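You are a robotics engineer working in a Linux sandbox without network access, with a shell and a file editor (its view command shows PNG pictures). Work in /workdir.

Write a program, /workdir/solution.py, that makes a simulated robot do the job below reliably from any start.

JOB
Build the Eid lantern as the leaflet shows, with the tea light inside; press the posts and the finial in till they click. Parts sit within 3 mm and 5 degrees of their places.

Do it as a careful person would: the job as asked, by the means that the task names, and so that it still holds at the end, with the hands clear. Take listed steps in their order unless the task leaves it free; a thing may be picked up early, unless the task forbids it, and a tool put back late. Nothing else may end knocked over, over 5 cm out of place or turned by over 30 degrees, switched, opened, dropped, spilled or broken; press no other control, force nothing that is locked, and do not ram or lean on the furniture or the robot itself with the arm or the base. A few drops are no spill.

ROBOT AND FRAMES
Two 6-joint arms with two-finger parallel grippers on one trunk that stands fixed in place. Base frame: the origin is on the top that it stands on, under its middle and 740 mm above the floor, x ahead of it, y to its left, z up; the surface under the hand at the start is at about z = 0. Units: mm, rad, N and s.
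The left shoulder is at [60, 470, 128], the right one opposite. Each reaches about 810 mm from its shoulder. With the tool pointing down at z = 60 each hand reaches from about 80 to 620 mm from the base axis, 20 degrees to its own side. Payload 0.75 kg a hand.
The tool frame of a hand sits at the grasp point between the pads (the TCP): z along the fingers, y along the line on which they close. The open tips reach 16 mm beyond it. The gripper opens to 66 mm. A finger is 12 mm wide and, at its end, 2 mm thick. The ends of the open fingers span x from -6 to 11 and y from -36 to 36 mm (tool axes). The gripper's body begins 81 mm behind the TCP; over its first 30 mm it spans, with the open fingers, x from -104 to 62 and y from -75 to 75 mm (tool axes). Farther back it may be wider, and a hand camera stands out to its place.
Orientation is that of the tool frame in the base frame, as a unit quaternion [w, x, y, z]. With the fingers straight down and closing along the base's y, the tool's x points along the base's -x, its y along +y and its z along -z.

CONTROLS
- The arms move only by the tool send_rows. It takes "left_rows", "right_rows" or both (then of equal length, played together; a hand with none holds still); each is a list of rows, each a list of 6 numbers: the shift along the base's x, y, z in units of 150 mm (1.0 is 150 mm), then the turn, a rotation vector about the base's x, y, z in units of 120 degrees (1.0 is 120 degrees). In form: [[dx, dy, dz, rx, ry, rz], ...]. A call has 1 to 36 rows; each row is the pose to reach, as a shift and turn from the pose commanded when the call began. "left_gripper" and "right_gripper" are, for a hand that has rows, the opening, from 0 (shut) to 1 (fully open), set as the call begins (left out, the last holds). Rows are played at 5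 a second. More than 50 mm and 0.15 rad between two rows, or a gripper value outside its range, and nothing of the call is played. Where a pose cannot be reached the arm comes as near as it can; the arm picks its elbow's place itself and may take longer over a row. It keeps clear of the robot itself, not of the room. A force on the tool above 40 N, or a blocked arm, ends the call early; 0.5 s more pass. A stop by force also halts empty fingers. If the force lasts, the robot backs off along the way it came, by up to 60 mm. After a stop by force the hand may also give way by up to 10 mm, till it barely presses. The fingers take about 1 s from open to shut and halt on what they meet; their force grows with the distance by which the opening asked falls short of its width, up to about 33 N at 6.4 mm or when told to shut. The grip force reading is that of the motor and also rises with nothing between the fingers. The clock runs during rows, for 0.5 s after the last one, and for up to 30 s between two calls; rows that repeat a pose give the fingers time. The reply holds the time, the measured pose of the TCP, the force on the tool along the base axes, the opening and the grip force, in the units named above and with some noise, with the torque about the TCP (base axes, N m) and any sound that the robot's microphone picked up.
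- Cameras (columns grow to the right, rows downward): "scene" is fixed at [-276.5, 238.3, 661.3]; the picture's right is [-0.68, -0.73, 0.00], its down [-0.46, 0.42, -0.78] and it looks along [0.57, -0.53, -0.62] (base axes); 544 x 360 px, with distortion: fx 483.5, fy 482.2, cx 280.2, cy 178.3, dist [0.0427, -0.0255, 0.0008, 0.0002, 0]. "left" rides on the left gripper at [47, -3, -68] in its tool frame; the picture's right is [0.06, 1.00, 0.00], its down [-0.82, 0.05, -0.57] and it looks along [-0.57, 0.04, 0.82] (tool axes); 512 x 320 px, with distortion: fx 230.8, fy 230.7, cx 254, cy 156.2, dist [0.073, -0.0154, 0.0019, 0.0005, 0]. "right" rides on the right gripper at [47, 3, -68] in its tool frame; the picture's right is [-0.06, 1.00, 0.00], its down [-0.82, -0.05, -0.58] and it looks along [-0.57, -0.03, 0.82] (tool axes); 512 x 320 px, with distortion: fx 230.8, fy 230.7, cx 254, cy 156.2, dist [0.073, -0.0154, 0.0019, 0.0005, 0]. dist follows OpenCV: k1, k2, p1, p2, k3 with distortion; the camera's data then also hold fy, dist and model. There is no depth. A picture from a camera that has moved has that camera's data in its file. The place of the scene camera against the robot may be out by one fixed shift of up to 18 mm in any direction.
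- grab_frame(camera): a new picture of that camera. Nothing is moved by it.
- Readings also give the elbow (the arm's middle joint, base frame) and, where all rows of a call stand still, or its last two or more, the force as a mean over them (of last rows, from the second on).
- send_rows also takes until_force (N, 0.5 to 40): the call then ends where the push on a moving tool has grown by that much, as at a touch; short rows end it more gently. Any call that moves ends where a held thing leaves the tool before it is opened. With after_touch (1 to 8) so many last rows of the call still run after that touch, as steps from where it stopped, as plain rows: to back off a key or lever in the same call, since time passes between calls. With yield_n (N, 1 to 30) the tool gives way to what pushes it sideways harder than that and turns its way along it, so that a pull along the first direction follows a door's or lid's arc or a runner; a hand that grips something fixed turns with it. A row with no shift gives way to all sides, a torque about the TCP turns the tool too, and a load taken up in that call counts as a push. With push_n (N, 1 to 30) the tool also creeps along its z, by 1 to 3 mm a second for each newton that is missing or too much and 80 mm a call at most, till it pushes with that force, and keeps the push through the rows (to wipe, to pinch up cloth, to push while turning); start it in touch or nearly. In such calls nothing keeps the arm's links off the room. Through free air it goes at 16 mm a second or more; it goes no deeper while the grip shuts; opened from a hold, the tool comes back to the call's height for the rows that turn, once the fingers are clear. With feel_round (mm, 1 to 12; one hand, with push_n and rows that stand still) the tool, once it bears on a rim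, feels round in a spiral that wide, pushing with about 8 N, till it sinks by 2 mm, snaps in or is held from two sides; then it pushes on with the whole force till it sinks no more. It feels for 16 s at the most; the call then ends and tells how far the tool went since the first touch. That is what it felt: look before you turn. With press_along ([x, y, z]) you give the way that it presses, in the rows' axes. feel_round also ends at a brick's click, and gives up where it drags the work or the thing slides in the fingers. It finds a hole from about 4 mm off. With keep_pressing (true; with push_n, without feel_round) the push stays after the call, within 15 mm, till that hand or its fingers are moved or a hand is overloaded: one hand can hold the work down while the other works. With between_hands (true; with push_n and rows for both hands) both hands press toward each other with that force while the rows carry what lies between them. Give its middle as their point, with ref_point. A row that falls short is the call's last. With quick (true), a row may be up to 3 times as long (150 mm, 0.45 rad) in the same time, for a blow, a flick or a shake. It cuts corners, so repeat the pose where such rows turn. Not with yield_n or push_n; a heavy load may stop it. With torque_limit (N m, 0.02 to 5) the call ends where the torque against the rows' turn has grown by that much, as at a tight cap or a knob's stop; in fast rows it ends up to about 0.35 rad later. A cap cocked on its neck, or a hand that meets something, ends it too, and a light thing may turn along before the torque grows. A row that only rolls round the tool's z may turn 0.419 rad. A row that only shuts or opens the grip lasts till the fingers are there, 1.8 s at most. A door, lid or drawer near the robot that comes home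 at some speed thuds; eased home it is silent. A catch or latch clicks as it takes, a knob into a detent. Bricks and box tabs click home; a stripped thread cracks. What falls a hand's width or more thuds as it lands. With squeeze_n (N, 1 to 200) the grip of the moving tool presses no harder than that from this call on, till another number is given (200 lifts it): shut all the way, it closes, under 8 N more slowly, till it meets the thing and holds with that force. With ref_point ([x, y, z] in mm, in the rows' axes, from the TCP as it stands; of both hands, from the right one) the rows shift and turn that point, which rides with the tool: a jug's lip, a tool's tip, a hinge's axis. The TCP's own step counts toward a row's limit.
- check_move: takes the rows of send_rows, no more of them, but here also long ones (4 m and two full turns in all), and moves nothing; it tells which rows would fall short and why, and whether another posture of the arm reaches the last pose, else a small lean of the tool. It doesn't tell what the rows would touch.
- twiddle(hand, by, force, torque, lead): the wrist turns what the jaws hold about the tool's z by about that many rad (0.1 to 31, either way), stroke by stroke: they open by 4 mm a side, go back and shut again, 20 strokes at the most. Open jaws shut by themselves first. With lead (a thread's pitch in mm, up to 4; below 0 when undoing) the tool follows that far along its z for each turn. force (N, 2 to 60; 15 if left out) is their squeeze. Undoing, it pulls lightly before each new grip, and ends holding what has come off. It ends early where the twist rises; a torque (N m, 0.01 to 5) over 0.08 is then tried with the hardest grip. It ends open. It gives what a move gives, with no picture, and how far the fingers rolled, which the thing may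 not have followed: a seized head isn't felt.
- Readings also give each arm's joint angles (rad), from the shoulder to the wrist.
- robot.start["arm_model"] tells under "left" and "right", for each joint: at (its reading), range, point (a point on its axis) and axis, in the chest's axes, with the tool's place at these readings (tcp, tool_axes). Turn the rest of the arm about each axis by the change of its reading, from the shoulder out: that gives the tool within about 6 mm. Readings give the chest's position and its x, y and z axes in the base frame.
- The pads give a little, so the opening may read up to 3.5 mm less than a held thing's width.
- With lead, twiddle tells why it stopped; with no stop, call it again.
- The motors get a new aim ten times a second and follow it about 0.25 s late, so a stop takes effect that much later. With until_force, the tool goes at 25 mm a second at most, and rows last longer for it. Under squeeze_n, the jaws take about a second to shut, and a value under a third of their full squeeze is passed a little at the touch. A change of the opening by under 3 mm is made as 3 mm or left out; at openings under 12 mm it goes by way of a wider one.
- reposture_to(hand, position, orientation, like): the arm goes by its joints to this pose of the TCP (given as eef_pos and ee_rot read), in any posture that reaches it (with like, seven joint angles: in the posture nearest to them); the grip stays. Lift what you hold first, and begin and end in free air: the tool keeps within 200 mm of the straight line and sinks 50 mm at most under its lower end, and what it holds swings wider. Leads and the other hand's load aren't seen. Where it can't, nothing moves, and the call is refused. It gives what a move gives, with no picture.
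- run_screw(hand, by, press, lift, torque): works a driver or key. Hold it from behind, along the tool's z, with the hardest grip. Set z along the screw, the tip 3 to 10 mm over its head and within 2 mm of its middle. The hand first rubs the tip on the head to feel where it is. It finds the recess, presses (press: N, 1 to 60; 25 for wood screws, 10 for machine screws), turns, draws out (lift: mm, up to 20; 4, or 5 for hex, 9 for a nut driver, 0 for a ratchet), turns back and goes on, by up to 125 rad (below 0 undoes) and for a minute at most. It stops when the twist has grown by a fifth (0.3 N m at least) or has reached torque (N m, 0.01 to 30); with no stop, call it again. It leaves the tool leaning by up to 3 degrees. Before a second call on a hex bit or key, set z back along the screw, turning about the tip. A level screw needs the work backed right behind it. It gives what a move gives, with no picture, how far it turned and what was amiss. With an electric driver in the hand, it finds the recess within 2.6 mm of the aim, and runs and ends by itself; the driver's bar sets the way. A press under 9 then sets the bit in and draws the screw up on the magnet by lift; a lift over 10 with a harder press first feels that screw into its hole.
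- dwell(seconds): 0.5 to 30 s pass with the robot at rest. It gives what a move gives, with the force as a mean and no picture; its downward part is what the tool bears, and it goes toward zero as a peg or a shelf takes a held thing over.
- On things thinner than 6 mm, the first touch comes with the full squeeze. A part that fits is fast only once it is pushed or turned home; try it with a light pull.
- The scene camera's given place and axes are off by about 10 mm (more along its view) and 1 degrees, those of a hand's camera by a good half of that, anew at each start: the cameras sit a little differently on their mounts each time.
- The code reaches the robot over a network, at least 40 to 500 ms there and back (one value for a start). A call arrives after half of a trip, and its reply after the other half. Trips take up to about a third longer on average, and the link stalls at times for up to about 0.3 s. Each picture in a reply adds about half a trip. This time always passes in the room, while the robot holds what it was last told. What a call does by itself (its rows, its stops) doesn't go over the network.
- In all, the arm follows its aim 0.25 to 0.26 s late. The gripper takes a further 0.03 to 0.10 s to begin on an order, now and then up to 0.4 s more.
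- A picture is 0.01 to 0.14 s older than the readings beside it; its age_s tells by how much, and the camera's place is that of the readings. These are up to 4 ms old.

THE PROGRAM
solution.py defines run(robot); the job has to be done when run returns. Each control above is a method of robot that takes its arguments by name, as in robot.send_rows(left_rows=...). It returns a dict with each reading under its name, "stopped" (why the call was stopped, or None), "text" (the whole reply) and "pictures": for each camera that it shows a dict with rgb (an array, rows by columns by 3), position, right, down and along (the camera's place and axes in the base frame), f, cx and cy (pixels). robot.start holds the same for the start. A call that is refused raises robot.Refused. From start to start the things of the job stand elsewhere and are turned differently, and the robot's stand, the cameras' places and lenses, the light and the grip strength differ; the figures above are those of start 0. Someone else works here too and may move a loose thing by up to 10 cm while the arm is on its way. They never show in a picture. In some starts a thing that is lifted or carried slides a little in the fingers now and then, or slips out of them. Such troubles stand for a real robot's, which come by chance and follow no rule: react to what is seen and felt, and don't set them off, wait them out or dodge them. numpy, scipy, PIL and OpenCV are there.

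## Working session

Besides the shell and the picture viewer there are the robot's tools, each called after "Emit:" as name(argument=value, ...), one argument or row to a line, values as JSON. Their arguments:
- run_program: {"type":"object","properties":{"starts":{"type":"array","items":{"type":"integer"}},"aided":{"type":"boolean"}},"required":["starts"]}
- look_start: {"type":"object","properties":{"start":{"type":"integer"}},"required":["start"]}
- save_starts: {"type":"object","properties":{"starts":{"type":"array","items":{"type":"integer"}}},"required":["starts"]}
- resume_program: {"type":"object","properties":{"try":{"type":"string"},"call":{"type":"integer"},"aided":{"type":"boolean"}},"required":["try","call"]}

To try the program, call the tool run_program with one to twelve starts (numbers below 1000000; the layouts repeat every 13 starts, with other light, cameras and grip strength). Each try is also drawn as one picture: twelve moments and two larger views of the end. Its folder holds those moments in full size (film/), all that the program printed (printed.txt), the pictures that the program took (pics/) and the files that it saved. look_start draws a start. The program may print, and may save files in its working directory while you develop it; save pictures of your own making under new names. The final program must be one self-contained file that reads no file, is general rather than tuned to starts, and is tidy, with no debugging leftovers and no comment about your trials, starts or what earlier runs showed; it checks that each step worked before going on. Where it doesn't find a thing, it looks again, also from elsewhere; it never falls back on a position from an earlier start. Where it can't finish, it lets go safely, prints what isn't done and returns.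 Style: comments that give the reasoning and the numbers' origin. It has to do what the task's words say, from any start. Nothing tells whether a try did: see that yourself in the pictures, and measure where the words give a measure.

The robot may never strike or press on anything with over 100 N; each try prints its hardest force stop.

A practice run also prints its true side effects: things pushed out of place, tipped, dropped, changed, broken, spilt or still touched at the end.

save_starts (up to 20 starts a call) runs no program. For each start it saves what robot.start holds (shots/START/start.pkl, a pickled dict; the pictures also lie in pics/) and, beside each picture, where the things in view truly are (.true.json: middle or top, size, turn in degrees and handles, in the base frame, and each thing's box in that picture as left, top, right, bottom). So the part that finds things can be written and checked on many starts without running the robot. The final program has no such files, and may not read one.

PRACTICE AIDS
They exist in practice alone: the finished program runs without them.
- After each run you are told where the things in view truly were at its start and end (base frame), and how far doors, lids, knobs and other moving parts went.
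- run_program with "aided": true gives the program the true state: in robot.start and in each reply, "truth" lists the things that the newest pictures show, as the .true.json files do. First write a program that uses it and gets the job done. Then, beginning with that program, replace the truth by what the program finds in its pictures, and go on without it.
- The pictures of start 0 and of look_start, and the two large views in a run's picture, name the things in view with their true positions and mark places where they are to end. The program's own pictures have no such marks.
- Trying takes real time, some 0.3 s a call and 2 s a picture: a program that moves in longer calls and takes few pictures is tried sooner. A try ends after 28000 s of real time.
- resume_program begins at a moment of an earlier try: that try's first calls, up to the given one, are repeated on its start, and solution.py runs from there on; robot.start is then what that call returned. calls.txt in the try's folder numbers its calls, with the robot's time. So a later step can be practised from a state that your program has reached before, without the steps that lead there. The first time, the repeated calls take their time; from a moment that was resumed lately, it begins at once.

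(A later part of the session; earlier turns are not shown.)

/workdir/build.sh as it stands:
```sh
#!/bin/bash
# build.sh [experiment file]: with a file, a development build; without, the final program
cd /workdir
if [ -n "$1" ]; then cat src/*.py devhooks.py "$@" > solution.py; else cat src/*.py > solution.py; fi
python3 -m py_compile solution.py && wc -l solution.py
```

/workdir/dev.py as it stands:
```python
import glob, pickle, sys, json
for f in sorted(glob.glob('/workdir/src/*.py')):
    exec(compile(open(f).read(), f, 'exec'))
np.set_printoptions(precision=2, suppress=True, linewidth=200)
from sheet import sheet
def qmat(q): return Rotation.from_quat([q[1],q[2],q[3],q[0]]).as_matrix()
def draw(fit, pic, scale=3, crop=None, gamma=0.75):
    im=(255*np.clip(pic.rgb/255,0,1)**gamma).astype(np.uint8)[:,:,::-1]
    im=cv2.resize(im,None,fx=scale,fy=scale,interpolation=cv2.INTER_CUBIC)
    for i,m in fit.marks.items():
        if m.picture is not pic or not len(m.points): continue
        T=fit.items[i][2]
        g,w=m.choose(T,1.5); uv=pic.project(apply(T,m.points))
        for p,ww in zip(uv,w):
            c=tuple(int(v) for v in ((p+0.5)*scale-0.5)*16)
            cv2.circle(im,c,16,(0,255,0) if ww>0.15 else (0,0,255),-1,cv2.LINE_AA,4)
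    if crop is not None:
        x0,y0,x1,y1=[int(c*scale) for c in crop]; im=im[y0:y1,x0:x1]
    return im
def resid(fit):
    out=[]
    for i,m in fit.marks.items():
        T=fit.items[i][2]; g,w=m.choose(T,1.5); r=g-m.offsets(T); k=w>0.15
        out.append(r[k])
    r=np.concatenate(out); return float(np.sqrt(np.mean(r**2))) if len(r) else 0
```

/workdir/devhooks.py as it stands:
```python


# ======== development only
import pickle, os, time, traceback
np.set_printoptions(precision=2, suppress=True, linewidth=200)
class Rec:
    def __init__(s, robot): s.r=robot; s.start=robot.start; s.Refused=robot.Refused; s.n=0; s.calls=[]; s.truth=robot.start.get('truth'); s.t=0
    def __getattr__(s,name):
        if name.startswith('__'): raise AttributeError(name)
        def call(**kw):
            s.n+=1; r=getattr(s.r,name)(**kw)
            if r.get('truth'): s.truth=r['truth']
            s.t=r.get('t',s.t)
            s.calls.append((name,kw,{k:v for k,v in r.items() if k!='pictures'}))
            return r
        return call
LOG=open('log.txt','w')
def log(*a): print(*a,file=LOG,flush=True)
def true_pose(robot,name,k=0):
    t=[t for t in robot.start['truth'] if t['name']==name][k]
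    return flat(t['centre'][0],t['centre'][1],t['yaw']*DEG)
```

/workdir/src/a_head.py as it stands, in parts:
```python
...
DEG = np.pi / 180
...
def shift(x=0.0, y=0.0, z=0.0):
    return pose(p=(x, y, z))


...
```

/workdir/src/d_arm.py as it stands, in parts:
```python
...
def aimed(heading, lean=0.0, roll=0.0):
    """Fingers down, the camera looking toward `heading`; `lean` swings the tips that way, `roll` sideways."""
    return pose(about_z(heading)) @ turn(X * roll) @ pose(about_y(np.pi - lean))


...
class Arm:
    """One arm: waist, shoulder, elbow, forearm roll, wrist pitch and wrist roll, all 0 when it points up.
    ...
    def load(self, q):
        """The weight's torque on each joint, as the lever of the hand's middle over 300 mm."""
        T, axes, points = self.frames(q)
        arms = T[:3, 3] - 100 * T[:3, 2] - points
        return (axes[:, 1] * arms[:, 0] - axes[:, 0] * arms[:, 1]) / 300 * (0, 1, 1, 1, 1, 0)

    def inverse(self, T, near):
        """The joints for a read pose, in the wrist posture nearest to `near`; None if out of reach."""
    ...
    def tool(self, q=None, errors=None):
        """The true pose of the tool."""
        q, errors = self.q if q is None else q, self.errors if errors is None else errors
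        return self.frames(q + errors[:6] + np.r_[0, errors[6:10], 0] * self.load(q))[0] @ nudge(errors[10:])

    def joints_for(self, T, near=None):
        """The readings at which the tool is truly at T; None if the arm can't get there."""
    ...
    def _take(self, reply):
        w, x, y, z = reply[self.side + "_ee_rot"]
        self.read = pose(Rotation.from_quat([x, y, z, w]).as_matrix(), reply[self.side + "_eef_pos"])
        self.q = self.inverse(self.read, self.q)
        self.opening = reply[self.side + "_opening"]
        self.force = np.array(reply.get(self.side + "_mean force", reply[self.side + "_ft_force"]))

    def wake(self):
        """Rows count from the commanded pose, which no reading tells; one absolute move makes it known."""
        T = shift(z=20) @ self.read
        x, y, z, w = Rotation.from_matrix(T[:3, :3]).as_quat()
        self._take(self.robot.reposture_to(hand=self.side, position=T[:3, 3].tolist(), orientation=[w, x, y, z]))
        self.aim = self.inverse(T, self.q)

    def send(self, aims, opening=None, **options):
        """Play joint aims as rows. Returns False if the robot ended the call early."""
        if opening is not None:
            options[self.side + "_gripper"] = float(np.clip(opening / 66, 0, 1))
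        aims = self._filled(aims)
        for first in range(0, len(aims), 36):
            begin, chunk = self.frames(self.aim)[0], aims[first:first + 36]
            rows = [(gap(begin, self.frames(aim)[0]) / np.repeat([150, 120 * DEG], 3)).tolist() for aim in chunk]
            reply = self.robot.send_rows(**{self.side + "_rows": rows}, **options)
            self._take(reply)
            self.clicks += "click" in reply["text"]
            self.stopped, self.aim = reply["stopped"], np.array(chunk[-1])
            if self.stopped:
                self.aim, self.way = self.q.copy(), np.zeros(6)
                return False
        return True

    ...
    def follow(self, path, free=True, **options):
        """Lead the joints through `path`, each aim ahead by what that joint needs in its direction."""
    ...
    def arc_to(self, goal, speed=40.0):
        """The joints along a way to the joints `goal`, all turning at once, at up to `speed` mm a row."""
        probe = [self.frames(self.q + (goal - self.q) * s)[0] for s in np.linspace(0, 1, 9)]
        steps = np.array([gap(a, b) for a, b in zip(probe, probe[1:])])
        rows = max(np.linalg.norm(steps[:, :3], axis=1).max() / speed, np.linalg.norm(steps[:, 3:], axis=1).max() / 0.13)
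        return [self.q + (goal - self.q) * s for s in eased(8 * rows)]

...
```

```bash
cd /workdir; cat x_joint.py | head -80; cat m_common.py; cat sheet.py; ls shots/0 shots/0/pics; cat shots/0/pics/*scene*.true.json | head -c 3000; ls runs/011_start0
```

```text
def run(robot):
    robot=Rec(robot)
    R=Arm(robot,'right'); L=Arm(robot,'left')
    L.swing(L.joints_for(shift(300,420,250)@aimed(0)))
    T=shift(330,-175,210)@aimed(0.3,0.0); q=R.joints_for(T); P=R.frames(q)[0]
    x,y,z,w=Rotation.from_matrix(P[:3,:3]).as_quat()
    r=robot.reposture_to(hand='right',position=P[:3,3].tolist(),orientation=[w,x,y,z]); R._take(r); R.aim=q
    out=[]
    def go(tag,aims,look=False):
        R.send(aims); out.append((tag,R.aim.copy(),{k:v for k,v in R.reply.items() if k.startswith('right') or k=='t'},None))
    for name,v in (('z',[0,0,-1,0,0,0]),('x',[1,0,0,0,0,0]),('y',[0,1,0,0,0,0])):
        for d in [4,8,12]+list(12+0.3*np.arange(1,24)):
            P2=moved(P,np.array(v)*d); go(name,[R.inverse(P2,q)]*2)
        P=P2
    pickle.dump(out,open('out.pkl','wb'))
from geofit import *
from kin import Kin,J
s0,M,_=pickle.load(open('tmp/kin0.pkl','rb'))
K=Kin(s0,'right')
L4=pickle.load(open('runs/004_start0/log.pkl','rb'))
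gains=np.array([1.26,1.24,1.22])
M0=nudge(np.array([46.91,2.55,-68.52,0,0,0]))
PP=[Picture(g['pictures']['right'],gains) for r,g in L4]
TT=[pose(qmat(r['right_ee_rot']),r['right_eef_pos']) for r,g in L4]
dq=np.array([-1.39,-0.15,0.08,3.16,0.47,0.48])*DEG
tw=nudge(np.r_[-0.4,-0.19,2.24,np.array([-0.22,-0.23,0.02])*DEG])
CC=[shift(-1,-1.16,1.14-0.8)@K.fk(K.ik(T,np.array(r['right_joint angles'])[J])+dq)@tw@M for T,(r,g) in zip(TT,L4)]
def ortho(i,T,ext,res=4,grid=10):
    x0,x1,y0,y1=ext; xs=np.arange(x0,x1,1/res); ys=np.arange(y1,y0,-1/res)
    P=np.stack([*np.meshgrid(xs,ys),np.zeros((len(ys),len(xs)))],-1)
    uv=PP[i].project(apply(inv(CC[i])@T,P)).astype(np.float32)
    im=cv2.remap(PP[i].rgb,uv,None,cv2.INTER_CUBIC); im=(255*np.clip(im/255,0,1)**.75).astype(np.uint8)[:,:,::-1].copy()
    for x in range(int(np.ceil(x0/grid))*grid,x1,grid):
        for y in range(int(np.ceil(y0/grid))*grid,y1,grid):
            cv2.circle(im,(int((x-x0)*res),int((y1-y)*res)),1,(0,0,255) if x and y else (255,0,0),-1)
        if x%(2*grid)==0: cv2.putText(im,str(x),(int((x-x0)*res)-8,im.shape[0]-3),0,0.4,(0,255,255))
    for y in range(int(np.ceil(y0/grid/2))*grid*2,y1,2*grid): cv2.putText(im,str(y),(0,int((y1-y)*res)+4),0,0.4,(0,255,255))
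    return im
import cv2,glob,numpy as np,sys
def sheet(ims,out,cols=2,scale=1.6,labels=None):
    o=[]
    for k,im in enumerate(ims):
        im=cv2.resize(im,None,fx=scale,fy=scale,interpolation=cv2.INTER_CUBIC)
        if labels: cv2.putText(im,str(labels[k]),(5,18),cv2.FONT_HERSHEY_SIMPLEX,0.6,(0,255,255),2)
        o.append(im)
    H=max(i.shape[0] for i in o); W=max(i.shape[1] for i in o)
    o=[np.pad(i,((0,H-i.shape[0]),(0,W-i.shape[1]),(0,0))) for i in o]
    while len(o)%cols: o.append(np.zeros_like(o[0]))
    cv2.imwrite(out,np.vstack([np.hstack(o[i:i+cols]) for i in range(0,len(o),cols)]))
if __name__=='__main__':
    out=sys.argv[1]; cols=int(sys.argv[2]); sc=float(sys.argv[3]); fs=sys.argv[4:]
    sheet([cv2.imread(f) for f in fs],out,cols,sc,[f.split('/')[-1][:-4] for f in fs])
shots/0:
pics
start.pkl

shots/0/pics:
000_left.json
000_left.png
000_left.true.json
000_right.json
000_right.png
000_right.true.json
000_scene.json
000_scene.png
000_scene.true.json
{"time_s": 0.0, "things": [{"name": "lantern base", "centre": [360.0, -145.0, 11.0], "size": [114.0, 114.0, 22.0], "yaw": -20.0, "tilt": 0, "foot_top_z": [0.0, 22.0], "box": [179, 186, 250, 243]}, {"name": "green lantern panel", "centre": [330.0, 8.0, 57.0], "size": [75.0, 2.0, 97.0], "yaw": -94.0, "tilt": 2, "foot_top_z": [8.0, 105.0], "box": [125, 213, 169, 266]}, {"name": "purple lantern panel", "centre": [296.0, 11.0, 57.0], "size": [75.0, 2.0, 97.0], "yaw": -94.0, "tilt": 2, "foot_top_z": [8.0, 105.0], "box": [134, 223, 179, 278]}, {"name": "purple lantern panel", "centre": [228.0, 16.0, 57.0], "size": [75.0, 2.0, 97.0], "yaw": -94.0, "tilt": 2, "foot_top_z": [8.0, 105.0], "box": [154, 247, 202, 305]}, {"name": "green lantern panel", "centre": [262.0, 14.0, 57.0], "size": [75.0, 2.0, 97.0], "yaw":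 -94.0, "tilt": 2, "foot_top_z": [8.0, 105.0], "box": [144, 235, 189, 291]}, {"name": "battery tea light", "centre": [132.0, -168.0, 18.0], "size": [38.0, 38.0, 36.0], "yaw": -154.0, "tilt": 0, "foot_top_z": [0.0, 36.0], "box": [292, 259, 313, 281]}, {"name": "lantern roof", "centre": [304.0, -445.0, 37.0], "size": [114.0, 114.0, 62.0], "yaw": -145.0, "tilt": 5, "foot_top_z": [0.0, 75.0], "box": [305, 137, 361, 182]}, {"name": "lantern post", "centre": [125.0, 53.0, 65.0], "size": [16.0, 16.0, 112.0], "yaw": -94.0, "tilt": 0, "foot_top_z": [9.0, 121.0], "box": [186, 298, 209, 352]}, {"name": "lantern post", "centre": [121.0, -3.0, 65.0], "size": [16.0, 16.0, 112.0], "yaw": -94.0, "tilt": 0, "foot_top_z": [9.0, 121.0], "box": [220, 278, 239, 332]}, {"name": "lantern post", "centre": [180.0, 48.0, 65.0], "size": [16.0, 16.0, 112.0], "yaw": -94.0, "tilt": 0, "foot_top_z": [9.0, 121.0], "box": [167, 274, 189, 327]}, {"name": "lantern post", "centre": [176.0, -8.0, 65.0], "size": [16.0, 16.0, 112.0], "yaw": -94.0, "tilt": 0, "foot_top_z": [9.0, 121.0], "box": [200, 256, 220, 308]}, {"name": "crescent finial", "centre": [378.0, -266.0, 9.0], "size": [23.0, 18.0, 45.0], "yaw": 87.0, "tilt": 92, "foot_top_z": [-3.0, 20.0], "box": [243, 175, 261, 189]}, {"name": "lantern parts rack", "centre": [218.0, 17.0, 11.0], "size": [125.0, 270.0, 21.0], "yaw": -94.0, "tilt": 0, "foot_top_z": [0.0, 21.0], "box": [117, 248, 265, 363]}, {"name": "green t-shirt", "centre": [254.0, 258.0, 23.0], "corners": [[156.0, 181.0, 14.0], [309.0, 158.0, 23.0], [359.0, 250.0, 2.0], [213.0, 371.0, 5.0]], "top_z": 60.0, "own_corners": [[165.0, 238.0, 2.0], [235.0, 179.0, 15.0], [309.0, 170.0, 11.0], [219.0, 359.0, 1.0]], "lies_open": 0.24, "neck": [361.0, 225.0, 14.0], "box": [-2, 309, 92, 364]}, {"name": "lantern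 parts board", "centre": [282.0, -347.0, 10.0], "size": [150.0, 230.0, 20.0], "yaw": -95.0, "tilt": 0, "foot_top_z": [0.0, 20.0], "box": [252, 151, 365, 235]}, {"name": "lantern leaflet", "centre": [569.0, -170.0, 133.0], "size": [420.0, 193.0, 265.0], "yaw": -90.0, "tilt": 0, "foot_top_z": [0.0, 265.0], "box": [26, 22, 264, 232]}]}calls.txt
film
film.png
log.txt
out.pkl
pics
printed.txt
solution.py
```

View /workdir/start0/pics/000_scene.png

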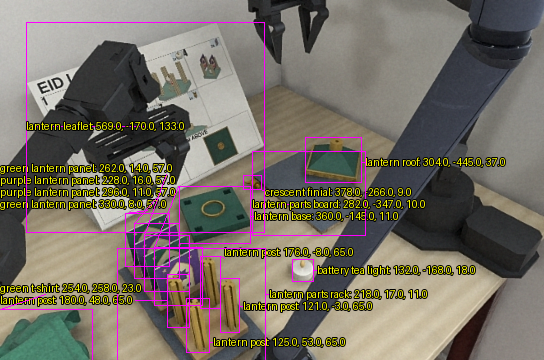

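```bash
cd /workdir; cat > layouts.py <<'EOF'
import json,glob,pickle,numpy as np
def truth(s):
    out={}
    for cam in ('scene','left','right'):
        for t in json.load(open(f'/workdir/shots/{s}/pics/000_{cam}.true.json'))['things']:
            out[(t['name'],tuple(t['centre']))]=t
    return list(out.values())
if __name__=='__main__':
  for s in list(range(13))+[13,14]:
    T=truth(s); o=[]
    for n in ('lantern base','lantern parts rack','battery tea light','lantern roof','crescent finial','lantern parts board','lantern leaflet'):
        t=[t for t in T if t['name']==n]
        o.append(n.split()[-1][:5]+(' %4d %4d %4d t%-2d'%(t[0]['centre'][0],t[0]['centre'][1],t[0]['yaw'],t[0]['tilt']) if t else ' ?'*9))
    st=pickle.load(open(f'/workdir/shots/{s}/start.pkl','rb'))
    print(s,' | '.join(o), np.round(st['chest position']), sorted(set(t['name'] for t in T if 'lantern' not in t['name'] and 'tea' not in t['name'] and 'finial' not in t['name'])))
EOF
python3 layouts.py; python3 -c "
import pickle
st=pickle.load(open('/workdir/shots/0/start.pkl','rb')); print(st.keys()); print(st['text'][:1500])"; sed -n 1,12p runs/011_start0/calls.txt | cut -c1-300
```

```text
0 base  360 -145  -20 t0  | rack  218   17  -94 t0  | light  132 -168 -154 t0  | roof  304 -445 -145 t5  | finia  378 -266   87 t92 | board  282 -347  -95 t0  | leafl  569 -170  -90 t0  [  0.   0. 128.] ['green t-shirt']
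1 base  344 -171  -43 t0  | rack  318    5  -87 t0  | light  475 -136  -58 t0  | roof  409 -403   -2 t4  | finia  302 -471  158 t92 | board  288 -455  -88 t0  | leafl  618 -236  -90 t0  [ -0.  -0. 128.] ['green t-shirt']
2 base  330 -213  171 t0  | rack  316   -6  -67 t0  | light  229 -354 -151 t0  | roof  423 -448    1 t0  | finia  151 -272  148 t92 | board  321 -439  -98 t0  | leafl  619 -220  -90 t0  [ -0.  -0. 128.] ['green t-shirt']
3 base  425 -204   83 t0  | rack  253  -10  -66 t0  | light  200 -520 -153 t0  | roof  191 -316 -117 t4  | finia  311 -223  -28 t92 | board  289 -397  -93 t0  | leafl  619 -220  -90 t0  [  0.  -0. 128.] ['green t-shirt']
4 base  281 -191  177 t0  | rack  349  -35  -96 t0  | light  349 -537 -109 t0  | roof  376 -325  -88 t8  | finia  203 -482   40 t92 | board  325 -405  -90 t0  | leafl  612 -211  -92 t0  [ -0.  -0. 128.] ['green t-shirt']
5 base  274 -146  178 t0  | rack  205   31  -89 t0  | light  409  -83  -82 t0  | roof  350 -438 -121 t5  | finia   94 -329  139 t92 | board  272 -367  -68 t0  | leafl  560 -200  -92 t0  [ -0.  -0. 128.] ['green t-shirt']
6 base  338 -187  -96 t0  | rack  290   29  -95 t0  | light  145 -158  165 t0  | roof  319 -487 -119 t4  | finia  353 -372 -174 t92 | board  280 -383 -113 t0  | leafl  587 -235  -90 t0  [ -0.   0. 128.] ['green t-shirt']
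7 base  372 -252  140 t0  | rack  268  -11  -94 t0  | light  126 -339    2 t0  | roof  384 -474   73 t0  | finia  233 -281 -175 t92 | board  313 -444  -92 t0  | leafl  584 -268  -91 t0  [ -0.   0. 128.] ['green t-shirt']
8 base  281 -224 -102 t0  | rack  273  -23 -106 t0  | light  397 -202  -54 t0  | roof  386 -456    0 t4  | finia  459 -275  101 t92 | board  295 -395  -96 t0  | leafl  605 -221  -90 t0  [ -0.   0. 128.] ['green t-shirt']
9 base  367 -228    6 t0  | rack ? ? ? ? ? ? ? ? ? | light  239 -374   86 t0  | roof  388 -434  162 t7  | finia  271 -523  141 t92 | board  280 -409  -90 t0  | leafl  619 -220  -90 t0  [  0.  -0. 128.] ['green t-shirt']
10 base  386 -207   75 t0  | rack  223   -2  -86 t0  | light  245 -347 -134 t0  | roof  190 -162  107 t0  | finia  424 -365  -32 t92 | board  285 -377  -88 t0  | leafl  571 -110  -90 t0  [ -0.   0. 128.] ['green t-shirt']
11 base  402 -250   -7 t0  | rack  303  -56  -91 t0  | light  409 -365 -110 t0  | roof  167 -213  -14 t0  | finia  373 -458  154 t92 | board  308 -423  -94 t0  | leafl  604 -239  -90 t0  [  0.   0. 128.] ['green t-shirt']
12 base  285 -191  174 t0  | rack ? ? ? ? ? ? ? ? ? | light   93 -231  -60 t0  | roof  327 -416 -116 t0  | finia  392 -230  143 t92 | board  311 -390  -88 t0  | leafl  569 -170  -90 t0  [ -0.  -0. 128.] ['green t-shirt']
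13 base  360 -145  -20 t0  | rack ? ? ? ? ? ? ? ? ? | light  132 -168 -154 t0  | roof  305 -445 -145 t5  | finia  378 -265   87 t92 | board  282 -347  -95 t0  | leafl  569 -170  -90 t0  [ -0.   0. 128.] ['green t-shirt']
14 base  344 -171  -43 t0  | rack  318    5  -87 t0  | light  475 -136  -58 t0  | roof  409 -403   -2 t4  | finia  302 -471  158 t92 | board  288 -455  -88 t0  | leafl  618 -236  -90 t0  [ -0.   0. 128.] ['green t-shirt']
dict_keys(['stopped', 'text', 't', 'left_eef_pos', 'left_ee_rot', 'left_ft_force', 'left_wrist_torque', 'left_opening', 'left_grip_force', 'left_joint angles', 'left_elbow', 'right_eef_pos', 'right_ee_rot', 'right_ft_force', 'right_wrist_torque', 'right_opening', 'right_grip_force', 'right_joint angles', 'right_elbow', 'chest position', 'chest axes', 'pictures', 'arm_model'])
t: 0.0
left_eef_pos: [287.4, 2.9, 210.5]
left_ee_rot: [-0.005, 0.005, 1.0, 0.011]
left_ft_force: [-0.1, 0.6, -0.1]
left_wrist_torque: [-0.04, 0.0, -0.02]
left_opening: 66.0
left_grip_force: 0.1
left_joint angles: [1.117, 0.698, 0.0, 0.567, 0.0, 1.902, 1.108]
left_elbow: [164.0, 255.9, 319.8]
right_eef_pos: [296.6, -296.4, 332.0]
right_ee_rot: [-0.007, -0.001, 1.0, -0.006]
right_ft_force: [-0.2, -0.7, 0.3]
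right_wrist_torque: [0.0, 0.0, -0.02]
right_opening: 66.0
right_grip_force: 0.0
right_joint angles: [0.634, -0.152, 0.0, 1.389, -0.002, 1.923, 0.632]
right_elbow: [70.9, -461.8, 434.1]
chest position: [0.0, 0.1, 128.1]
chest axes: [[1.0, 0.0, 0.0], [0.0, 1.0, 0.0], [0.0, 0.0, 1.0]]
1 4.5 s send_rows
2 5.9 s reposture_to
3 7.1 s send_rows
4 8.3 s send_rows
5 9.5 s send_rows
6 10.8 s send_rows
7 12.0 s send_rows
8 13.2 s send_rows
9 14.4 s send_rows
10 15.6 s send_rows
11 16.8 s send_rows
12 18.1 s send_rows
```

```bash
cd /workdir; cat > t1.py <<'EOF'
from dev import *
class Fake:
    def __init__(s,n): s.start=pickle.load(open(f'shots/{n}/start.pkl','rb'))
R=Arm(Fake(0),'right')
print(R.upper,R.fore,R.hand,R.crook/DEG,R.q,R.limits.T)
for x,y,z,h,l,r in [(150,-220,290,0,-20,0),(270,-220,290,0,-20,0),(390,-220,290,0,-20,0),(390,-220,260,0,-15,0),(150,-220,260,0,-15,0),(300,-400,290,0,-20,0),(300,-100,260,60,-10,0),(200,-330,290,0,-20,0),(330,-330,290,0,-20,0),(300,-220,260,-90,-20,0),(300,-220,260,90,-20,0),(300,-220,260,180,-20,0)]:
    q=R.joints_for(shift(x,y,z)@aimed(h*DEG,l*DEG,r*DEG)); print((x,y,z,h,l,r),q)
for z in (20,60,100,140,180,220,260,300):
    print(z,[max([d for d in range(300,760,4) if R.joints_for(shift(60+d*.6,-470+d*.8,z)@aimed(0.927,l*DEG)) is not None]+[0]) for l in (-20,-10,0,10,20,30)],
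      [min([d for d in range(60,500,4) if R.joints_for(shift(60+d*.6,-470+d*.8,z)@aimed(0.927,l*DEG)) is not None]+[999]) for l in (-20,0,20,40)])
import time
t=time.time()
for i in range(100): R.tool()
print((time.time()-t)*10,'ms')
EOF
python3 t1.py
```

```text
305.90516504302445 299.9802160143232 199.73404817406572 11.229453587712678 [ 0.63 -0.15  1.39 -0.    1.92  0.63] [[-2.97 -1.74  0.55 -2.97 -1.75 -2.97]
 [ 2.97  1.14  3.03  2.97  2.12  2.97]]
(150, -220, 290, 0, -20, 0) [ 1.01 -0.2   1.62  0.31  1.89  1.08]
(270, -220, 290, 0, -20, 0) [0.73 0.07 1.32 0.25 2.   0.81]
(390, -220, 290, 0, -20, 0) None
(390, -220, 260, 0, -15, 0) [0.58 0.37 0.98 0.16 2.01 0.63]
(150, -220, 260, 0, -15, 0) [ 1.05 -0.24  1.74  0.23  1.76  1.08]
(300, -400, 290, 0, -20, 0) [ 0.22 -0.13  1.55  0.09  2.06  0.25]
(300, -100, 260, 60, -10, 0) [ 1.    0.47  0.8  -0.01  2.04 -0.05]
(200, -330, 290, 0, -20, 0) [ 0.59 -0.34  1.76  0.21  2.01  0.66]
(330, -330, 290, 0, -20, 0) [0.39 0.04 1.36 0.15 2.06 0.44]
(300, -220, 260, -90, -20, 0) [ 0.65 -0.19  1.72  0.28  1.41  2.2 ]
(300, -220, 260, 90, -20, 0) [ 0.92  0.14  1.33 -0.22  1.95 -0.7 ]
(300, -220, 260, 180, -20, 0) [ 0.97 -0.18  1.71 -0.29  1.42 -2.16]
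20 [520, 552, 588, 624, 656, 692] [60, 60, 120, 212]
60 [516, 544, 580, 616, 652, 684] [60, 60, 72, 172]
100 [504, 536, 568, 604, 640, 676] [60, 60, 72, 132]
140 [492, 524, 556, 592, 628, 664] [60, 60, 72, 132]
180 [472, 504, 540, 576, 612, 652] [60, 60, 72, 132]
220 [436, 484, 520, 556, 592, 632] [60, 60, 72, 132]
260 [384, 456, 492, 532, 568, 612] [68, 60, 72, 132]
300 [0, 404, 464, 500, 544, 584] [168, 60, 72, 132]
0.1184225082397461 ms
```

```bash
cd /workdir; cat > x_survey.py <<'EOF'
def run(robot):
    robot=Rec(robot)
    R=Arm(robot,'right'); L=Arm(robot,'left')
    L.wake(); L.follow(L.arc_to(L.joints_for(shift(300,420,250)@aimed(0))))
    R.wake()
    out=[]
    def view(x,y,z,h,l,r=0):
        q=R.joints_for(shift(x,y,z)@aimed(h*DEG,l*DEG,r*DEG))
        if q is None: log('no',x,y,z,h,l,r); return
        R.follow(R.arc_to(q))
        g=robot.grab_frame(camera='right'); d=g['pictures']['right']
        out.append(dict(view=(x,y,z,h,l,r),data=d,read=R.read.copy(),q=R.q.copy(),want=q,truth=g.get('truth'),opening=R.opening))
        log(robot.t,(x,y,z,h,l,r),(R.q-q)*1000)
    for v in [(300,-400,280,0,-20),(380,-220,270,0,-15),(270,-220,280,0,-20),(150,-220,280,0,-20),(290,-100,260,60,-10)]: view(*v)
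    b=[t for o in out for t in o['truth'] if t['name']=='lantern base'][0]['centre']
    view(b[0],b[1]+70,230,0,-5,-20)
    view(b[0],b[1]-70,230,0,-5,20)
    view(b[0],b[1],200,-60,-10)
    view(b[0],b[1],200,110,-10)
    view(b[0],b[1],150,30,0)
    pickle.dump(out,open('out.pkl','wb'))
EOF
./build.sh x_survey.py
```

```text
819 solution.py
```

Emit:
run_program(
  starts=[0,1,2,3,4,5,6],
  aided=true,
)

```text
start 0: the program ran to its end; ended at 40 s after 21 calls; force stops 0; side effects: none; picture: runs/012_start0/film.png
truly, at the start (base frame, mm): lantern base middle [360.0, -145.0, 11.0], turned -20.0 degrees; green lantern panel middle [330.0, 8.0, 57.0], turned -94.0 degrees; purple lantern panel middle [296.0, 11.0, 57.0], turned -94.0 degrees; purple lantern panel middle [228.0, 16.0, 57.0], turned -94.0 degrees; green lantern panel middle [262.0, 14.0, 57.0], turned -94.0 degrees; battery tea light middle [132.0, -168.0, 18.0], turned -154.0 degrees; lantern roof middle [304.0, -445.0, 37.0], turned -145.0 degrees; lantern post middle [125.0, 53.0, 65.0], turned -94.0 degrees; lantern post middle [121.0, -3.0, 65.0], turned -94.0 degrees; lantern post middle [180.0, 48.0, 65.0], turned -94.0 degrees; lantern post middle [176.0, -8.0, 65.0], turned -94.0 degrees; crescent finial middle [378.0, -266.0, 9.0], turned 87.0 degrees; lantern parts rack middle [218.0, 17.0, 11.0], turned -94.0 degrees; green t-shirt middle [254.0, 258.0, 23.0], its own corners (two of the hem, then the upper outer ends) [[165.0, 238.0, 2.0], [235.0, 179.0, 15.0], [309.0, 170.0, 11.0], [219.0, 359.0, 1.0]], the middle of its top edge [361.0, 225.0, 14.0], 24% lying open; lantern parts board middle [282.0, -347.0, 10.0], turned -95.0 degrees; lantern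 leaflet middle [569.0, -170.0, 133.0], turned -90.0 degrees
truly, at the end (base frame, mm): lantern base middle [360.0, -145.0, 11.0], turned -20.0 degrees; green lantern panel middle [330.0, 8.0, 57.0], turned -94.0 degrees; purple lantern panel middle [296.0, 11.0, 57.0], turned -94.0 degrees; purple lantern panel middle [228.0, 16.0, 57.0], turned -94.0 degrees; green lantern panel middle [262.0, 14.0, 57.0], turned -94.0 degrees; battery tea light middle [132.0, -168.0, 18.0], turned -154.0 degrees; lantern roof middle [304.0, -445.0, 37.0], turned -145.0 degrees; lantern post middle [125.0, 53.0, 65.0], turned -94.0 degrees; lantern post middle [121.0, -3.0, 65.0], turned -94.0 degrees; lantern post middle [180.0, 48.0, 65.0], turned -94.0 degrees; lantern post middle [176.0, -8.0, 65.0], turned -94.0 degrees; crescent finial middle [378.0, -266.0, 9.0], turned 87.0 degrees; lantern leaflet middle [569.0, -170.0, 133.0], turned -90.0 degrees; lantern parts rack middle [218.0, 17.0, 11.0], turned -94.0 degrees; lantern parts board middle [282.0, -347.0, 10.0], turned -95.0 degrees; green t-shirt middle [254.0, 258.0, 23.0], its own corners (two of the hem, then the upper outer ends) [[165.0, 238.0, 2.0], [235.0, 179.0, 15.0], [309.0, 170.0, 11.0], [219.0, 359.0, 1.0]], the middle of its top edge [361.0, 225.0, 14.0], 24% lying open

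start 1: the program crashed; ended at 0 s after 1 calls; force stops 0; side effects: none; picture: runs/012_start1/film.png
truly, at the start (base frame, mm): lantern base middle [344.0, -171.0, 11.0], turned -43.0 degrees; green lantern panel middle [431.0, 12.0, 57.0], turned -87.0 degrees; purple lantern panel middle [397.0, 10.0, 57.0], turned -87.0 degrees; purple lantern panel middle [329.0, 5.0, 57.0], turned -87.0 degrees; green lantern panel middle [363.0, 7.0, 57.0], turned -87.0 degrees; battery tea light middle [475.0, -136.0, 18.0], turned -58.0 degrees; lantern roof middle [409.0, -403.0, 37.0], turned -2.0 degrees; lantern post middle [222.0, 27.0, 65.0], turned -87.0 degrees; lantern post middle [225.0, -29.0, 65.0], turned -87.0 degrees; lantern post middle [277.0, 30.0, 65.0], turned -87.0 degrees; lantern post middle [280.0, -26.0, 65.0], turned -87.0 degrees; crescent finial middle [302.0, -471.0, 17.0], turned 158.0 degrees; lantern parts rack middle [318.0, 5.0, 11.0], turned -87.0 degrees; green t-shirt middle [304.0, 208.0, 23.0], its own corners (two of the hem, then the upper outer ends) [[215.0, 188.0, 2.0], [285.0, 129.0, 15.0], [359.0, 120.0, 11.0], [269.0, 309.0, 1.0]], the middle of its top edge [411.0, 175.0, 14.0], 24% lying open; lantern parts board middle [288.0, -455.0, 10.0], turned -88.0 degrees; lantern leaflet middle [618.0, -236.0, 133.0], turned -90.0 degrees
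truly, at the end (base frame, mm): lantern base middle [344.0, -171.0, 11.0], turned -43.0 degrees; green lantern panel middle [431.0, 12.0, 57.0], turned -87.0 degrees; purple lantern panel middle [397.0, 10.0, 57.0], turned -87.0 degrees; purple lantern panel middle [329.0, 5.0, 57.0], turned -87.0 degrees; green lantern panel middle [363.0, 7.0, 57.0], turned -87.0 degrees; battery tea light middle [475.0, -136.0, 18.0], turned -58.0 degrees; lantern roof middle [409.0, -403.0, 37.0], turned -2.0 degrees; lantern post middle [222.0, 27.0, 65.0], turned -87.0 degrees; lantern post middle [225.0, -29.0, 65.0], turned -87.0 degrees; lantern post middle [277.0, 30.0, 65.0], turned -87.0 degrees; lantern post middle [280.0, -26.0, 65.0], turned -87.0 degrees; crescent finial middle [302.0, -471.0, 17.0], turned 158.0 degrees; lantern parts rack middle [318.0, 5.0, 11.0], turned -87.0 degrees; green t-shirt middle [304.0, 208.0, 23.0], its own corners (two of the hem, then the upper outer ends) [[215.0, 188.0, 2.0], [285.0, 129.0, 15.0], [359.0, 120.0, 11.0], [269.0, 309.0, 1.0]], the middle of its top edge [411.0, 175.0, 14.0], 24% lying open; lantern parts board middle [288.0, -455.0, 10.0], turned -88.0 degrees; lantern leaflet middle [618.0, -236.0, 133.0], turned -90.0 degrees
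Traceback (most recent call last):
  File "solution.py", line 802, in run
    L.wake(); L.follow(L.arc_to(L.joints_for(shift(300,420,250)@aimed(0))))
    ~~~~~~^^
  File "solution.py", line 633, in wake
    self._take(self.robot.reposture_to(hand=self.side, position=T[:3, 3].tolist(), orientation=[w, x, y, z]))
               ~~~~~~~~~~~~~~~~~~~~~~~^^^^^^^^^^^^^^^^^^^^^^^^^^^^^^^^^^^^^^^^^^^^^^^^^^^^^^^^^^^^^^^^^^^^^^
  File "solution.py", line 788, in call
    s.n+=1; r=getattr(s.r,name)(**kw)
              ~~~~~~~~~~~~~~~~~^^^^^^
Refused: it found no way there; nothing moved

start 2: the program ran to its end; ended at 35 s after 23 calls; force stops 0; side effects: none; picture: runs/012_start2/film.png
truly, at the start (base frame, mm): lantern base middle [330.0, -213.0, 11.0], turned 171.0 degrees; green lantern panel middle [420.0, 38.0, 57.0], turned -67.0 degrees; purple lantern panel middle [389.0, 25.0, 57.0], turned -67.0 degrees; purple lantern panel middle [326.0, -2.0, 57.0], turned -67.0 degrees; green lantern panel middle [357.0, 11.0, 57.0], turned -67.0 degrees; battery tea light middle [229.0, -354.0, 26.0], turned -151.0 degrees; lantern roof middle [423.0, -448.0, 39.0], turned 1.0 degrees; lantern post middle [218.0, -18.0, 65.0], turned -67.0 degrees; lantern post middle [240.0, -69.0, 65.0], turned -67.0 degrees; lantern post middle [269.0, 4.0, 65.0], turned -67.0 degrees; lantern post middle [290.0, -48.0, 65.0], turned -67.0 degrees; crescent finial middle [151.0, -272.0, 9.0], turned 148.0 degrees; green t-shirt middle [304.0, 208.0, 23.0], its own corners (two of the hem, then the upper outer ends) [[215.0, 188.0, 2.0], [285.0, 129.0, 15.0], [359.0, 120.0, 11.0], [269.0, 309.0, 1.0]], the middle of its top edge [411.0, 175.0, 14.0],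 24% lying open; lantern parts board middle [321.0, -439.0, 10.0], turned -98.0 degrees; lantern leaflet middle [619.0, -220.0, 133.0], turned -90.0 degrees; lantern parts rack middle [316.0, -6.0, 11.0], turned -67.0 degrees
truly, at the end (base frame, mm): lantern base middle [330.0, -213.0, 11.0], turned 171.0 degrees; green lantern panel middle [420.0, 38.0, 57.0], turned -67.0 degrees; purple lantern panel middle [389.0, 25.0, 57.0], turned -67.0 degrees; purple lantern panel middle [326.0, -2.0, 57.0], turned -67.0 degrees; green lantern panel middle [357.0, 11.0, 57.0], turned -67.0 degrees; battery tea light middle [229.0, -354.0, 26.0], turned -151.0 degrees; lantern roof middle [423.0, -448.0, 39.0], turned 1.0 degrees; lantern post middle [218.0, -18.0, 65.0], turned -67.0 degrees; lantern post middle [240.0, -69.0, 65.0], turned -67.0 degrees; lantern post middle [269.0, 4.0, 65.0], turned -67.0 degrees; lantern post middle [290.0, -48.0, 65.0], turned -67.0 degrees; crescent finial middle [151.0, -272.0, 9.0], turned 148.0 degrees; lantern parts rack middle [316.0, -6.0, 11.0], turned -67.0 degrees; lantern parts board middle [321.0, -439.0, 10.0], turned -98.0 degrees; lantern leaflet middle [619.0, -220.0, 133.0], turned -90.0 degrees; green t-shirt middle [304.0, 208.0, 23.0], its own corners (two of the hem, then the upper outer ends) [[215.0, 188.0, 2.0], [285.0, 129.0, 15.0], [359.0, 120.0, 11.0], [269.0, 309.0, 1.0]], the middle of its top edge [411.0, 175.0, 14.0], 24% lying open

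start 3: the program ran to its end; ended at 35 s after 21 calls; force stops 0; side effects: none; picture: runs/012_start3/film.png
truly, at the start (base frame, mm): lantern base middle [425.0, -204.0, 11.0], turned 83.0 degrees; green lantern panel middle [356.0, 36.0, 57.0], turned -66.0 degrees; purple lantern panel middle [325.0, 22.0, 57.0], turned -66.0 degrees; purple lantern panel middle [263.0, -6.0, 57.0], turned -66.0 degrees; green lantern panel middle [294.0, 8.0, 57.0], turned -66.0 degrees; battery tea light middle [200.0, -520.0, 18.0], turned -153.0 degrees; lantern roof middle [191.0, -316.0, 37.0], turned -117.0 degrees; lantern post middle [155.0, -24.0, 65.0], turned -66.0 degrees; lantern post middle [178.0, -75.0, 65.0], turned -66.0 degrees; lantern post middle [205.0, -1.0, 65.0], turned -66.0 degrees; lantern post middle [228.0, -52.0, 65.0], turned -66.0 degrees; crescent finial middle [311.0, -223.0, 9.0], turned -28.0 degrees; green t-shirt middle [304.0, 208.0, 23.0], its own corners (two of the hem, then the upper outer ends) [[215.0, 188.0, 2.0], [285.0, 129.0, 15.0], [359.0, 120.0, 11.0], [269.0, 309.0, 1.0]], the middle of its top edge [411.0, 175.0, 14.0], 24% lying open; lantern parts board middle [289.0, -397.0, 10.0], turned -93.0 degrees; lantern leaflet middle [619.0, -220.0, 133.0], turned -90.0 degrees; lantern parts rack middle [253.0, -10.0, 11.0], turned -66.0 degrees
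truly, at the end (base frame, mm): lantern base middle [425.0, -204.0, 11.0], turned 83.0 degrees; green lantern panel middle [356.0, 36.0, 57.0], turned -66.0 degrees; purple lantern panel middle [325.0, 22.0, 57.0], turned -66.0 degrees; purple lantern panel middle [263.0, -6.0, 57.0], turned -66.0 degrees; green lantern panel middle [294.0, 8.0, 57.0], turned -66.0 degrees; battery tea light middle [200.0, -520.0, 18.0], turned -153.0 degrees; lantern roof middle [191.0, -316.0, 37.0], turned -117.0 degrees; lantern post middle [155.0, -24.0, 65.0], turned -66.0 degrees; lantern post middle [178.0, -75.0, 65.0], turned -66.0 degrees; lantern post middle [205.0, -1.0, 65.0], turned -66.0 degrees; lantern post middle [228.0, -52.0, 65.0], turned -66.0 degrees; crescent finial middle [311.0, -223.0, 9.0], turned -28.0 degrees; lantern leaflet middle [619.0, -220.0, 133.0], turned -90.0 degrees; lantern parts board middle [289.0, -397.0, 10.0], turned -93.0 degrees; lantern parts rack middle [253.0, -10.0, 11.0], turned -66.0 degrees; green t-shirt middle [304.0, 208.0, 23.0], its own corners (two of the hem, then the upper outer ends) [[215.0, 188.0, 2.0], [285.0, 129.0, 15.0], [359.0, 120.0, 11.0], [269.0, 309.0, 1.0]], the middle of its top edge [411.0, 175.0, 14.0], 24% lying open

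start 4: the program crashed; ended at 0 s after 1 calls; force stops 0; side effects: none; picture: runs/012_start4/film.png
truly, at the start (base frame, mm): lantern base middle [281.0, -191.0, 11.0], turned 177.0 degrees; green lantern panel middle [462.0, -46.0, 57.0], turned -96.0 degrees; purple lantern panel middle [428.0, -43.0, 57.0], turned -96.0 degrees; purple lantern panel middle [360.0, -36.0, 57.0], turned -96.0 degrees; green lantern panel middle [394.0, -40.0, 57.0], turned -96.0 degrees; battery tea light middle [349.0, -537.0, 18.0], turned -109.0 degrees; lantern roof middle [376.0, -325.0, 39.0], turned -88.0 degrees; lantern post middle [258.0, 2.0, 65.0], turned -96.0 degrees; lantern post middle [252.0, -54.0, 65.0], turned -96.0 degrees; lantern post middle [312.0, -4.0, 65.0], turned -96.0 degrees; lantern post middle [307.0, -59.0, 65.0], turned -96.0 degrees; crescent finial middle [203.0, -482.0, 9.0], turned 40.0 degrees; lantern parts rack middle [349.0, -35.0, 11.0], turned -96.0 degrees; green t-shirt middle [304.0, 208.0, 23.0], its own corners (two of the hem, then the upper outer ends) [[215.0, 188.0, 2.0], [285.0, 129.0, 15.0], [359.0, 120.0, 11.0], [269.0, 309.0, 1.0]], the middle of its top edge [411.0, 175.0, 14.0], 24% lying open; lantern parts board middle [325.0, -405.0, 10.0], turned -90.0 degrees; lantern leaflet middle [612.0, -211.0, 133.0], turned -92.0 degrees
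truly, at the end (base frame, mm): lantern base middle [281.0, -191.0, 11.0], turned 177.0 degrees; green lantern panel middle [462.0, -46.0, 57.0], turned -96.0 degrees; purple lantern panel middle [428.0, -43.0, 57.0], turned -96.0 degrees; purple lantern panel middle [360.0, -36.0, 57.0], turned -96.0 degrees; green lantern panel middle [394.0, -40.0, 57.0], turned -96.0 degrees; battery tea light middle [349.0, -537.0, 18.0], turned -109.0 degrees; lantern roof middle [376.0, -325.0, 39.0], turned -88.0 degrees; lantern post middle [258.0, 2.0, 65.0], turned -96.0 degrees; lantern post middle [252.0, -54.0, 65.0], turned -96.0 degrees; lantern post middle [312.0, -4.0, 65.0], turned -96.0 degrees; lantern post middle [307.0, -59.0, 65.0], turned -96.0 degrees; crescent finial middle [203.0, -482.0, 9.0], turned 40.0 degrees; lantern parts rack middle [349.0, -35.0, 11.0], turned -96.0 degrees; green t-shirt middle [304.0, 208.0, 23.0], its own corners (two of the hem, then the upper outer ends) [[215.0, 188.0, 2.0], [285.0, 129.0, 15.0], [359.0, 120.0, 11.0], [269.0, 309.0, 1.0]], the middle of its top edge [411.0, 175.0, 14.0], 24% lying open; lantern parts board middle [325.0, -405.0, 10.0], turned -90.0 degrees; lantern leaflet middle [612.0, -211.0, 133.0], turned -92.0 degrees
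Traceback (most recent call last):
  File "solution.py", line 802, in run
    L.wake(); L.follow(L.arc_to(L.joints_for(shift(300,420,250)@aimed(0))))
    ~~~~~~^^
  File "solution.py", line 633, in wake
    self._take(self.robot.reposture_to(hand=self.side, position=T[:3, 3].tolist(), orientation=[w, x, y, z]))
               ~~~~~~~~~~~~~~~~~~~~~~~^^^^^^^^^^^^^^^^^^^^^^^^^^^^^^^^^^^^^^^^^^^^^^^^^^^^^^^^^^^^^^^^^^^^^^
  File "solution.py", line 788, in call
    s.n+=1; r=getattr(s.r,name)(**kw)
              ~~~~~~~~~~~~~~~~~^^^^^^
Refused: it found no way there; nothing moved

start 5: the program crashed; ended at 0 s after 1 calls; force stops 0; side effects: none; picture: runs/012_start5/film.png
truly, at the start (base frame, mm): lantern base middle [274.0, -146.0, 11.0], turned 178.0 degrees; green lantern panel middle [318.0, 32.0, 57.0], turned -89.0 degrees; purple lantern panel middle [284.0, 31.0, 57.0], turned -89.0 degrees; purple lantern panel middle [216.0, 31.0, 57.0], turned -89.0 degrees; green lantern panel middle [250.0, 31.0, 57.0], turned -89.0 degrees; battery tea light middle [409.0, -83.0, 18.0], turned -82.0 degrees; lantern roof middle [350.0, -438.0, 37.0], turned -121.0 degrees; lantern post middle [110.0, 57.0, 65.0], turned -89.0 degrees; lantern post middle [111.0, 1.0, 65.0], turned -89.0 degrees; lantern post middle [165.0, 58.0, 65.0], turned -89.0 degrees; lantern post middle [166.0, 2.0, 65.0], turned -89.0 degrees; crescent finial middle [94.0, -329.0, 9.0], turned 139.0 degrees; lantern parts rack middle [205.0, 31.0, 11.0], turned -89.0 degrees; lantern parts board middle [272.0, -367.0, 10.0], turned -68.0 degrees; green t-shirt middle [254.0, 258.0, 23.0], its own corners (two of the hem, then the upper outer ends) [[165.0,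 238.0, 2.0], [235.0, 179.0, 15.0], [309.0, 170.0, 11.0], [219.0, 359.0, 1.0]], the middle of its top edge [361.0, 225.0, 14.0], 24% lying open; lantern leaflet middle [560.0, -200.0, 133.0], turned -92.0 degrees
truly, at the end (base frame, mm): lantern base middle [274.0, -146.0, 11.0], turned 178.0 degrees; green lantern panel middle [318.0, 32.0, 57.0], turned -89.0 degrees; purple lantern panel middle [284.0, 31.0, 57.0], turned -89.0 degrees; purple lantern panel middle [216.0, 31.0, 57.0], turned -89.0 degrees; green lantern panel middle [250.0, 31.0, 57.0], turned -89.0 degrees; battery tea light middle [409.0, -83.0, 18.0], turned -82.0 degrees; lantern roof middle [350.0, -438.0, 37.0], turned -121.0 degrees; lantern post middle [110.0, 57.0, 65.0], turned -89.0 degrees; lantern post middle [111.0, 1.0, 65.0], turned -89.0 degrees; lantern post middle [165.0, 58.0, 65.0], turned -89.0 degrees; lantern post middle [166.0, 2.0, 65.0], turned -89.0 degrees; crescent finial middle [94.0, -329.0, 9.0], turned 139.0 degrees; lantern parts rack middle [205.0, 31.0, 11.0], turned -89.0 degrees; lantern parts board middle [272.0, -367.0, 10.0], turned -68.0 degrees; green t-shirt middle [254.0, 258.0, 23.0], its own corners (two of the hem, then the upper outer ends) [[165.0, 238.0, 2.0], [235.0, 179.0, 15.0], [309.0, 170.0, 11.0], [219.0, 359.0, 1.0]], the middle of its top edge [361.0, 225.0, 14.0], 24% lying open; lantern leaflet middle [560.0, -200.0, 133.0], turned -92.0 degrees
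Traceback (most recent call last):
  File "solution.py", line 802, in run
    L.wake(); L.follow(L.arc_to(L.joints_for(shift(300,420,250)@aimed(0))))
    ~~~~~~^^
  File "solution.py", line 633, in wake
    self._take(self.robot.reposture_to(hand=self.side, position=T[:3, 3].tolist(), orientation=[w, x, y, z]))
               ~~~~~~~~~~~~~~~~~~~~~~~^^^^^^^^^^^^^^^^^^^^^^^^^^^^^^^^^^^^^^^^^^^^^^^^^^^^^^^^^^^^^^^^^^^^^^
  File "solution.py", line 788, in call
    s.n+=1; r=getattr(s.r,name)(**kw)
              ~~~~~~~~~~~~~~~~~^^^^^^
Refused: it found no way there; nothing moved

start 6: the program crashed; ended at 0 s after 1 calls; force stops 0; side effects: none; picture: runs/012_start6/film.png
truly, at the start (base frame, mm): lantern base middle [338.0, -187.0, 11.0], turned -96.0 degrees; green lantern panel middle [402.0, 19.0, 57.0], turned -95.0 degrees; purple lantern panel middle [368.0, 22.0, 57.0], turned -95.0 degrees; purple lantern panel middle [300.0, 28.0, 57.0], turned -95.0 degrees; green lantern panel middle [334.0, 25.0, 57.0], turned -95.0 degrees; battery tea light middle [145.0, -158.0, 18.0], turned 165.0 degrees; lantern roof middle [319.0, -487.0, 37.0], turned -119.0 degrees; lantern post middle [198.0, 65.0, 65.0], turned -95.0 degrees; lantern post middle [193.0, 10.0, 65.0], turned -95.0 degrees; lantern post middle [252.0, 60.0, 65.0], turned -95.0 degrees; lantern post middle [247.0, 5.0, 65.0], turned -95.0 degrees; crescent finial middle [353.0, -372.0, 17.0], turned -174.0 degrees; lantern parts rack middle [290.0, 29.0, 11.0], turned -95.0 degrees; lantern parts board middle [280.0, -383.0, 10.0], turned -113.0 degrees; green t-shirt middle [304.0, 258.0, 23.0], its own corners (two of the hem, then the upper outer ends) [[215.0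, 238.0, 2.0], [285.0, 179.0, 15.0], [359.0, 170.0, 11.0], [269.0, 359.0, 1.0]], the middle of its top edge [411.0, 225.0, 14.0], 24% lying open; lantern leaflet middle [587.0, -235.0, 133.0], turned -90.0 degrees
truly, at the end (base frame, mm): lantern base middle [338.0, -187.0, 11.0], turned -96.0 degrees; green lantern panel middle [402.0, 19.0, 57.0], turned -95.0 degrees; purple lantern panel middle [368.0, 22.0, 57.0], turned -95.0 degrees; purple lantern panel middle [300.0, 28.0, 57.0], turned -95.0 degrees; green lantern panel middle [334.0, 25.0, 57.0], turned -95.0 degrees; battery tea light middle [145.0, -158.0, 18.0], turned 165.0 degrees; lantern roof middle [319.0, -487.0, 37.0], turned -119.0 degrees; lantern post middle [198.0, 65.0, 65.0], turned -95.0 degrees; lantern post middle [193.0, 10.0, 65.0], turned -95.0 degrees; lantern post middle [252.0, 60.0, 65.0], turned -95.0 degrees; lantern post middle [247.0, 5.0, 65.0], turned -95.0 degrees; crescent finial middle [353.0, -372.0, 17.0], turned -174.0 degrees; lantern parts rack middle [290.0, 29.0, 11.0], turned -95.0 degrees; lantern parts board middle [280.0, -383.0, 10.0], turned -113.0 degrees; green t-shirt middle [304.0, 258.0, 23.0], its own corners (two of the hem, then the upper outer ends) [[215.0, 238.0, 2.0], [285.0, 179.0, 15.0], [359.0, 170.0, 11.0], [269.0, 359.0, 1.0]], the middle of its top edge [411.0, 225.0, 14.0], 24% lying open; lantern leaflet middle [587.0, -235.0, 133.0], turned -90.0 degrees
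Traceback (most recent call last):
  File "solution.py", line 802, in run
    L.wake(); L.follow(L.arc_to(L.joints_for(shift(300,420,250)@aimed(0))))
    ~~~~~~^^
  File "solution.py", line 633, in wake
    self._take(self.robot.reposture_to(hand=self.side, position=T[:3, 3].tolist(), orientation=[w, x, y, z]))
               ~~~~~~~~~~~~~~~~~~~~~~~^^^^^^^^^^^^^^^^^^^^^^^^^^^^^^^^^^^^^^^^^^^^^^^^^^^^^^^^^^^^^^^^^^^^^^
  File "solution.py", line 788, in call
    s.n+=1; r=getattr(s.r,name)(**kw)
              ~~~~~~~~~~~~~~~~~^^^^^^
Refused: it found no way there; nothing moved
```

```bash
cd /workdir; ls runs; cat runs/*_start3/log.txt
```

```text
002_start4
003_start0
004_start0
005_start0
006_start0
007_start0
008_start0
009_start0
010_start0
011_start0
012_start0
012_start1
012_start2
012_start3
012_start4
012_start5
012_start6
6.0 (300, -400, 280, 0, -20, 0) [ 3.76 -7.12 -4.71  2.07  1.54  8.95]
8.8 (380, -220, 270, 0, -15, 0) [ 4.78  3.72  4.12 -3.38  0.48  1.07]
11.0 (270, -220, 280, 0, -20, 0) [-5.19  3.55 -1.42  0.38 -4.55 -5.91]
13.4 (150, -220, 280, 0, -20, 0) [ 4.7   0.04  2.56 -4.78 -1.41 -0.95]
16.8 (290, -100, 260, 60, -10, 0) [ 0.95  0.64 -3.1   1.9   2.8   2.06]
no 425.0 -134.0 230 0 -5 -20
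20.4 (425.0, -274.0, 230, 0, -5, 20) [-0.19 -2.1   1.37 -4.66  2.48 -0.43]
23.8 (425.0, -204.0, 200, -60, -10, 0) [ 0.85 -8.2   9.26 -3.   -6.23  2.52]
30.2 (425.0, -204.0, 200, 110, -10, 0) [-1.89  2.51 -3.15  2.42  0.56 -8.03]
34.3 (425.0, -204.0, 150, 30, 0, 0) [-3.3  -2.6   0.93  5.22  3.97 -0.47]
```

```bash
cd /workdir; python3 - <<'EOF'
import re
s=open('src/d_arm.py').read()
old=s[s.index("    def wake(self):"):s.index("    def send(self")]
new='''    def wake(self):
        """Rows count from the commanded pose, which no reading tells; one absolute move makes it known.
        Where that is refused, the aims stay off by the joints' first lag, and the lag learns it."""
        T = shift(z=10) @ self.read
        x, y, z, w = Rotation.from_matrix(T[:3, :3]).as_quat()
        try:
            self._take(self.robot.reposture_to(hand=self.side, position=T[:3, 3].tolist(), orientation=[w, x, y, z]))
        except self.robot.Refused:
            return
        self.aim = self.inverse(T, self.q)

'''
open('src/d_arm.py','w').write(s.replace(old,new))
s=open('x_survey.py').read()
s=s.replace("L.wake(); ","").replace("    R.wake()\n","    R.follow(R.arc_to(R.joints_for(shift(280,-400,300)@aimed(0,-10*DEG))),free=False); R.wake(); log(robot.calls[-1][0],robot.calls[-1][2].get('text','')[:80])\n")
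open('x_survey.py','w').write(s)
EOF
./build.sh x_survey.py
```

```text
823 solution.py
```

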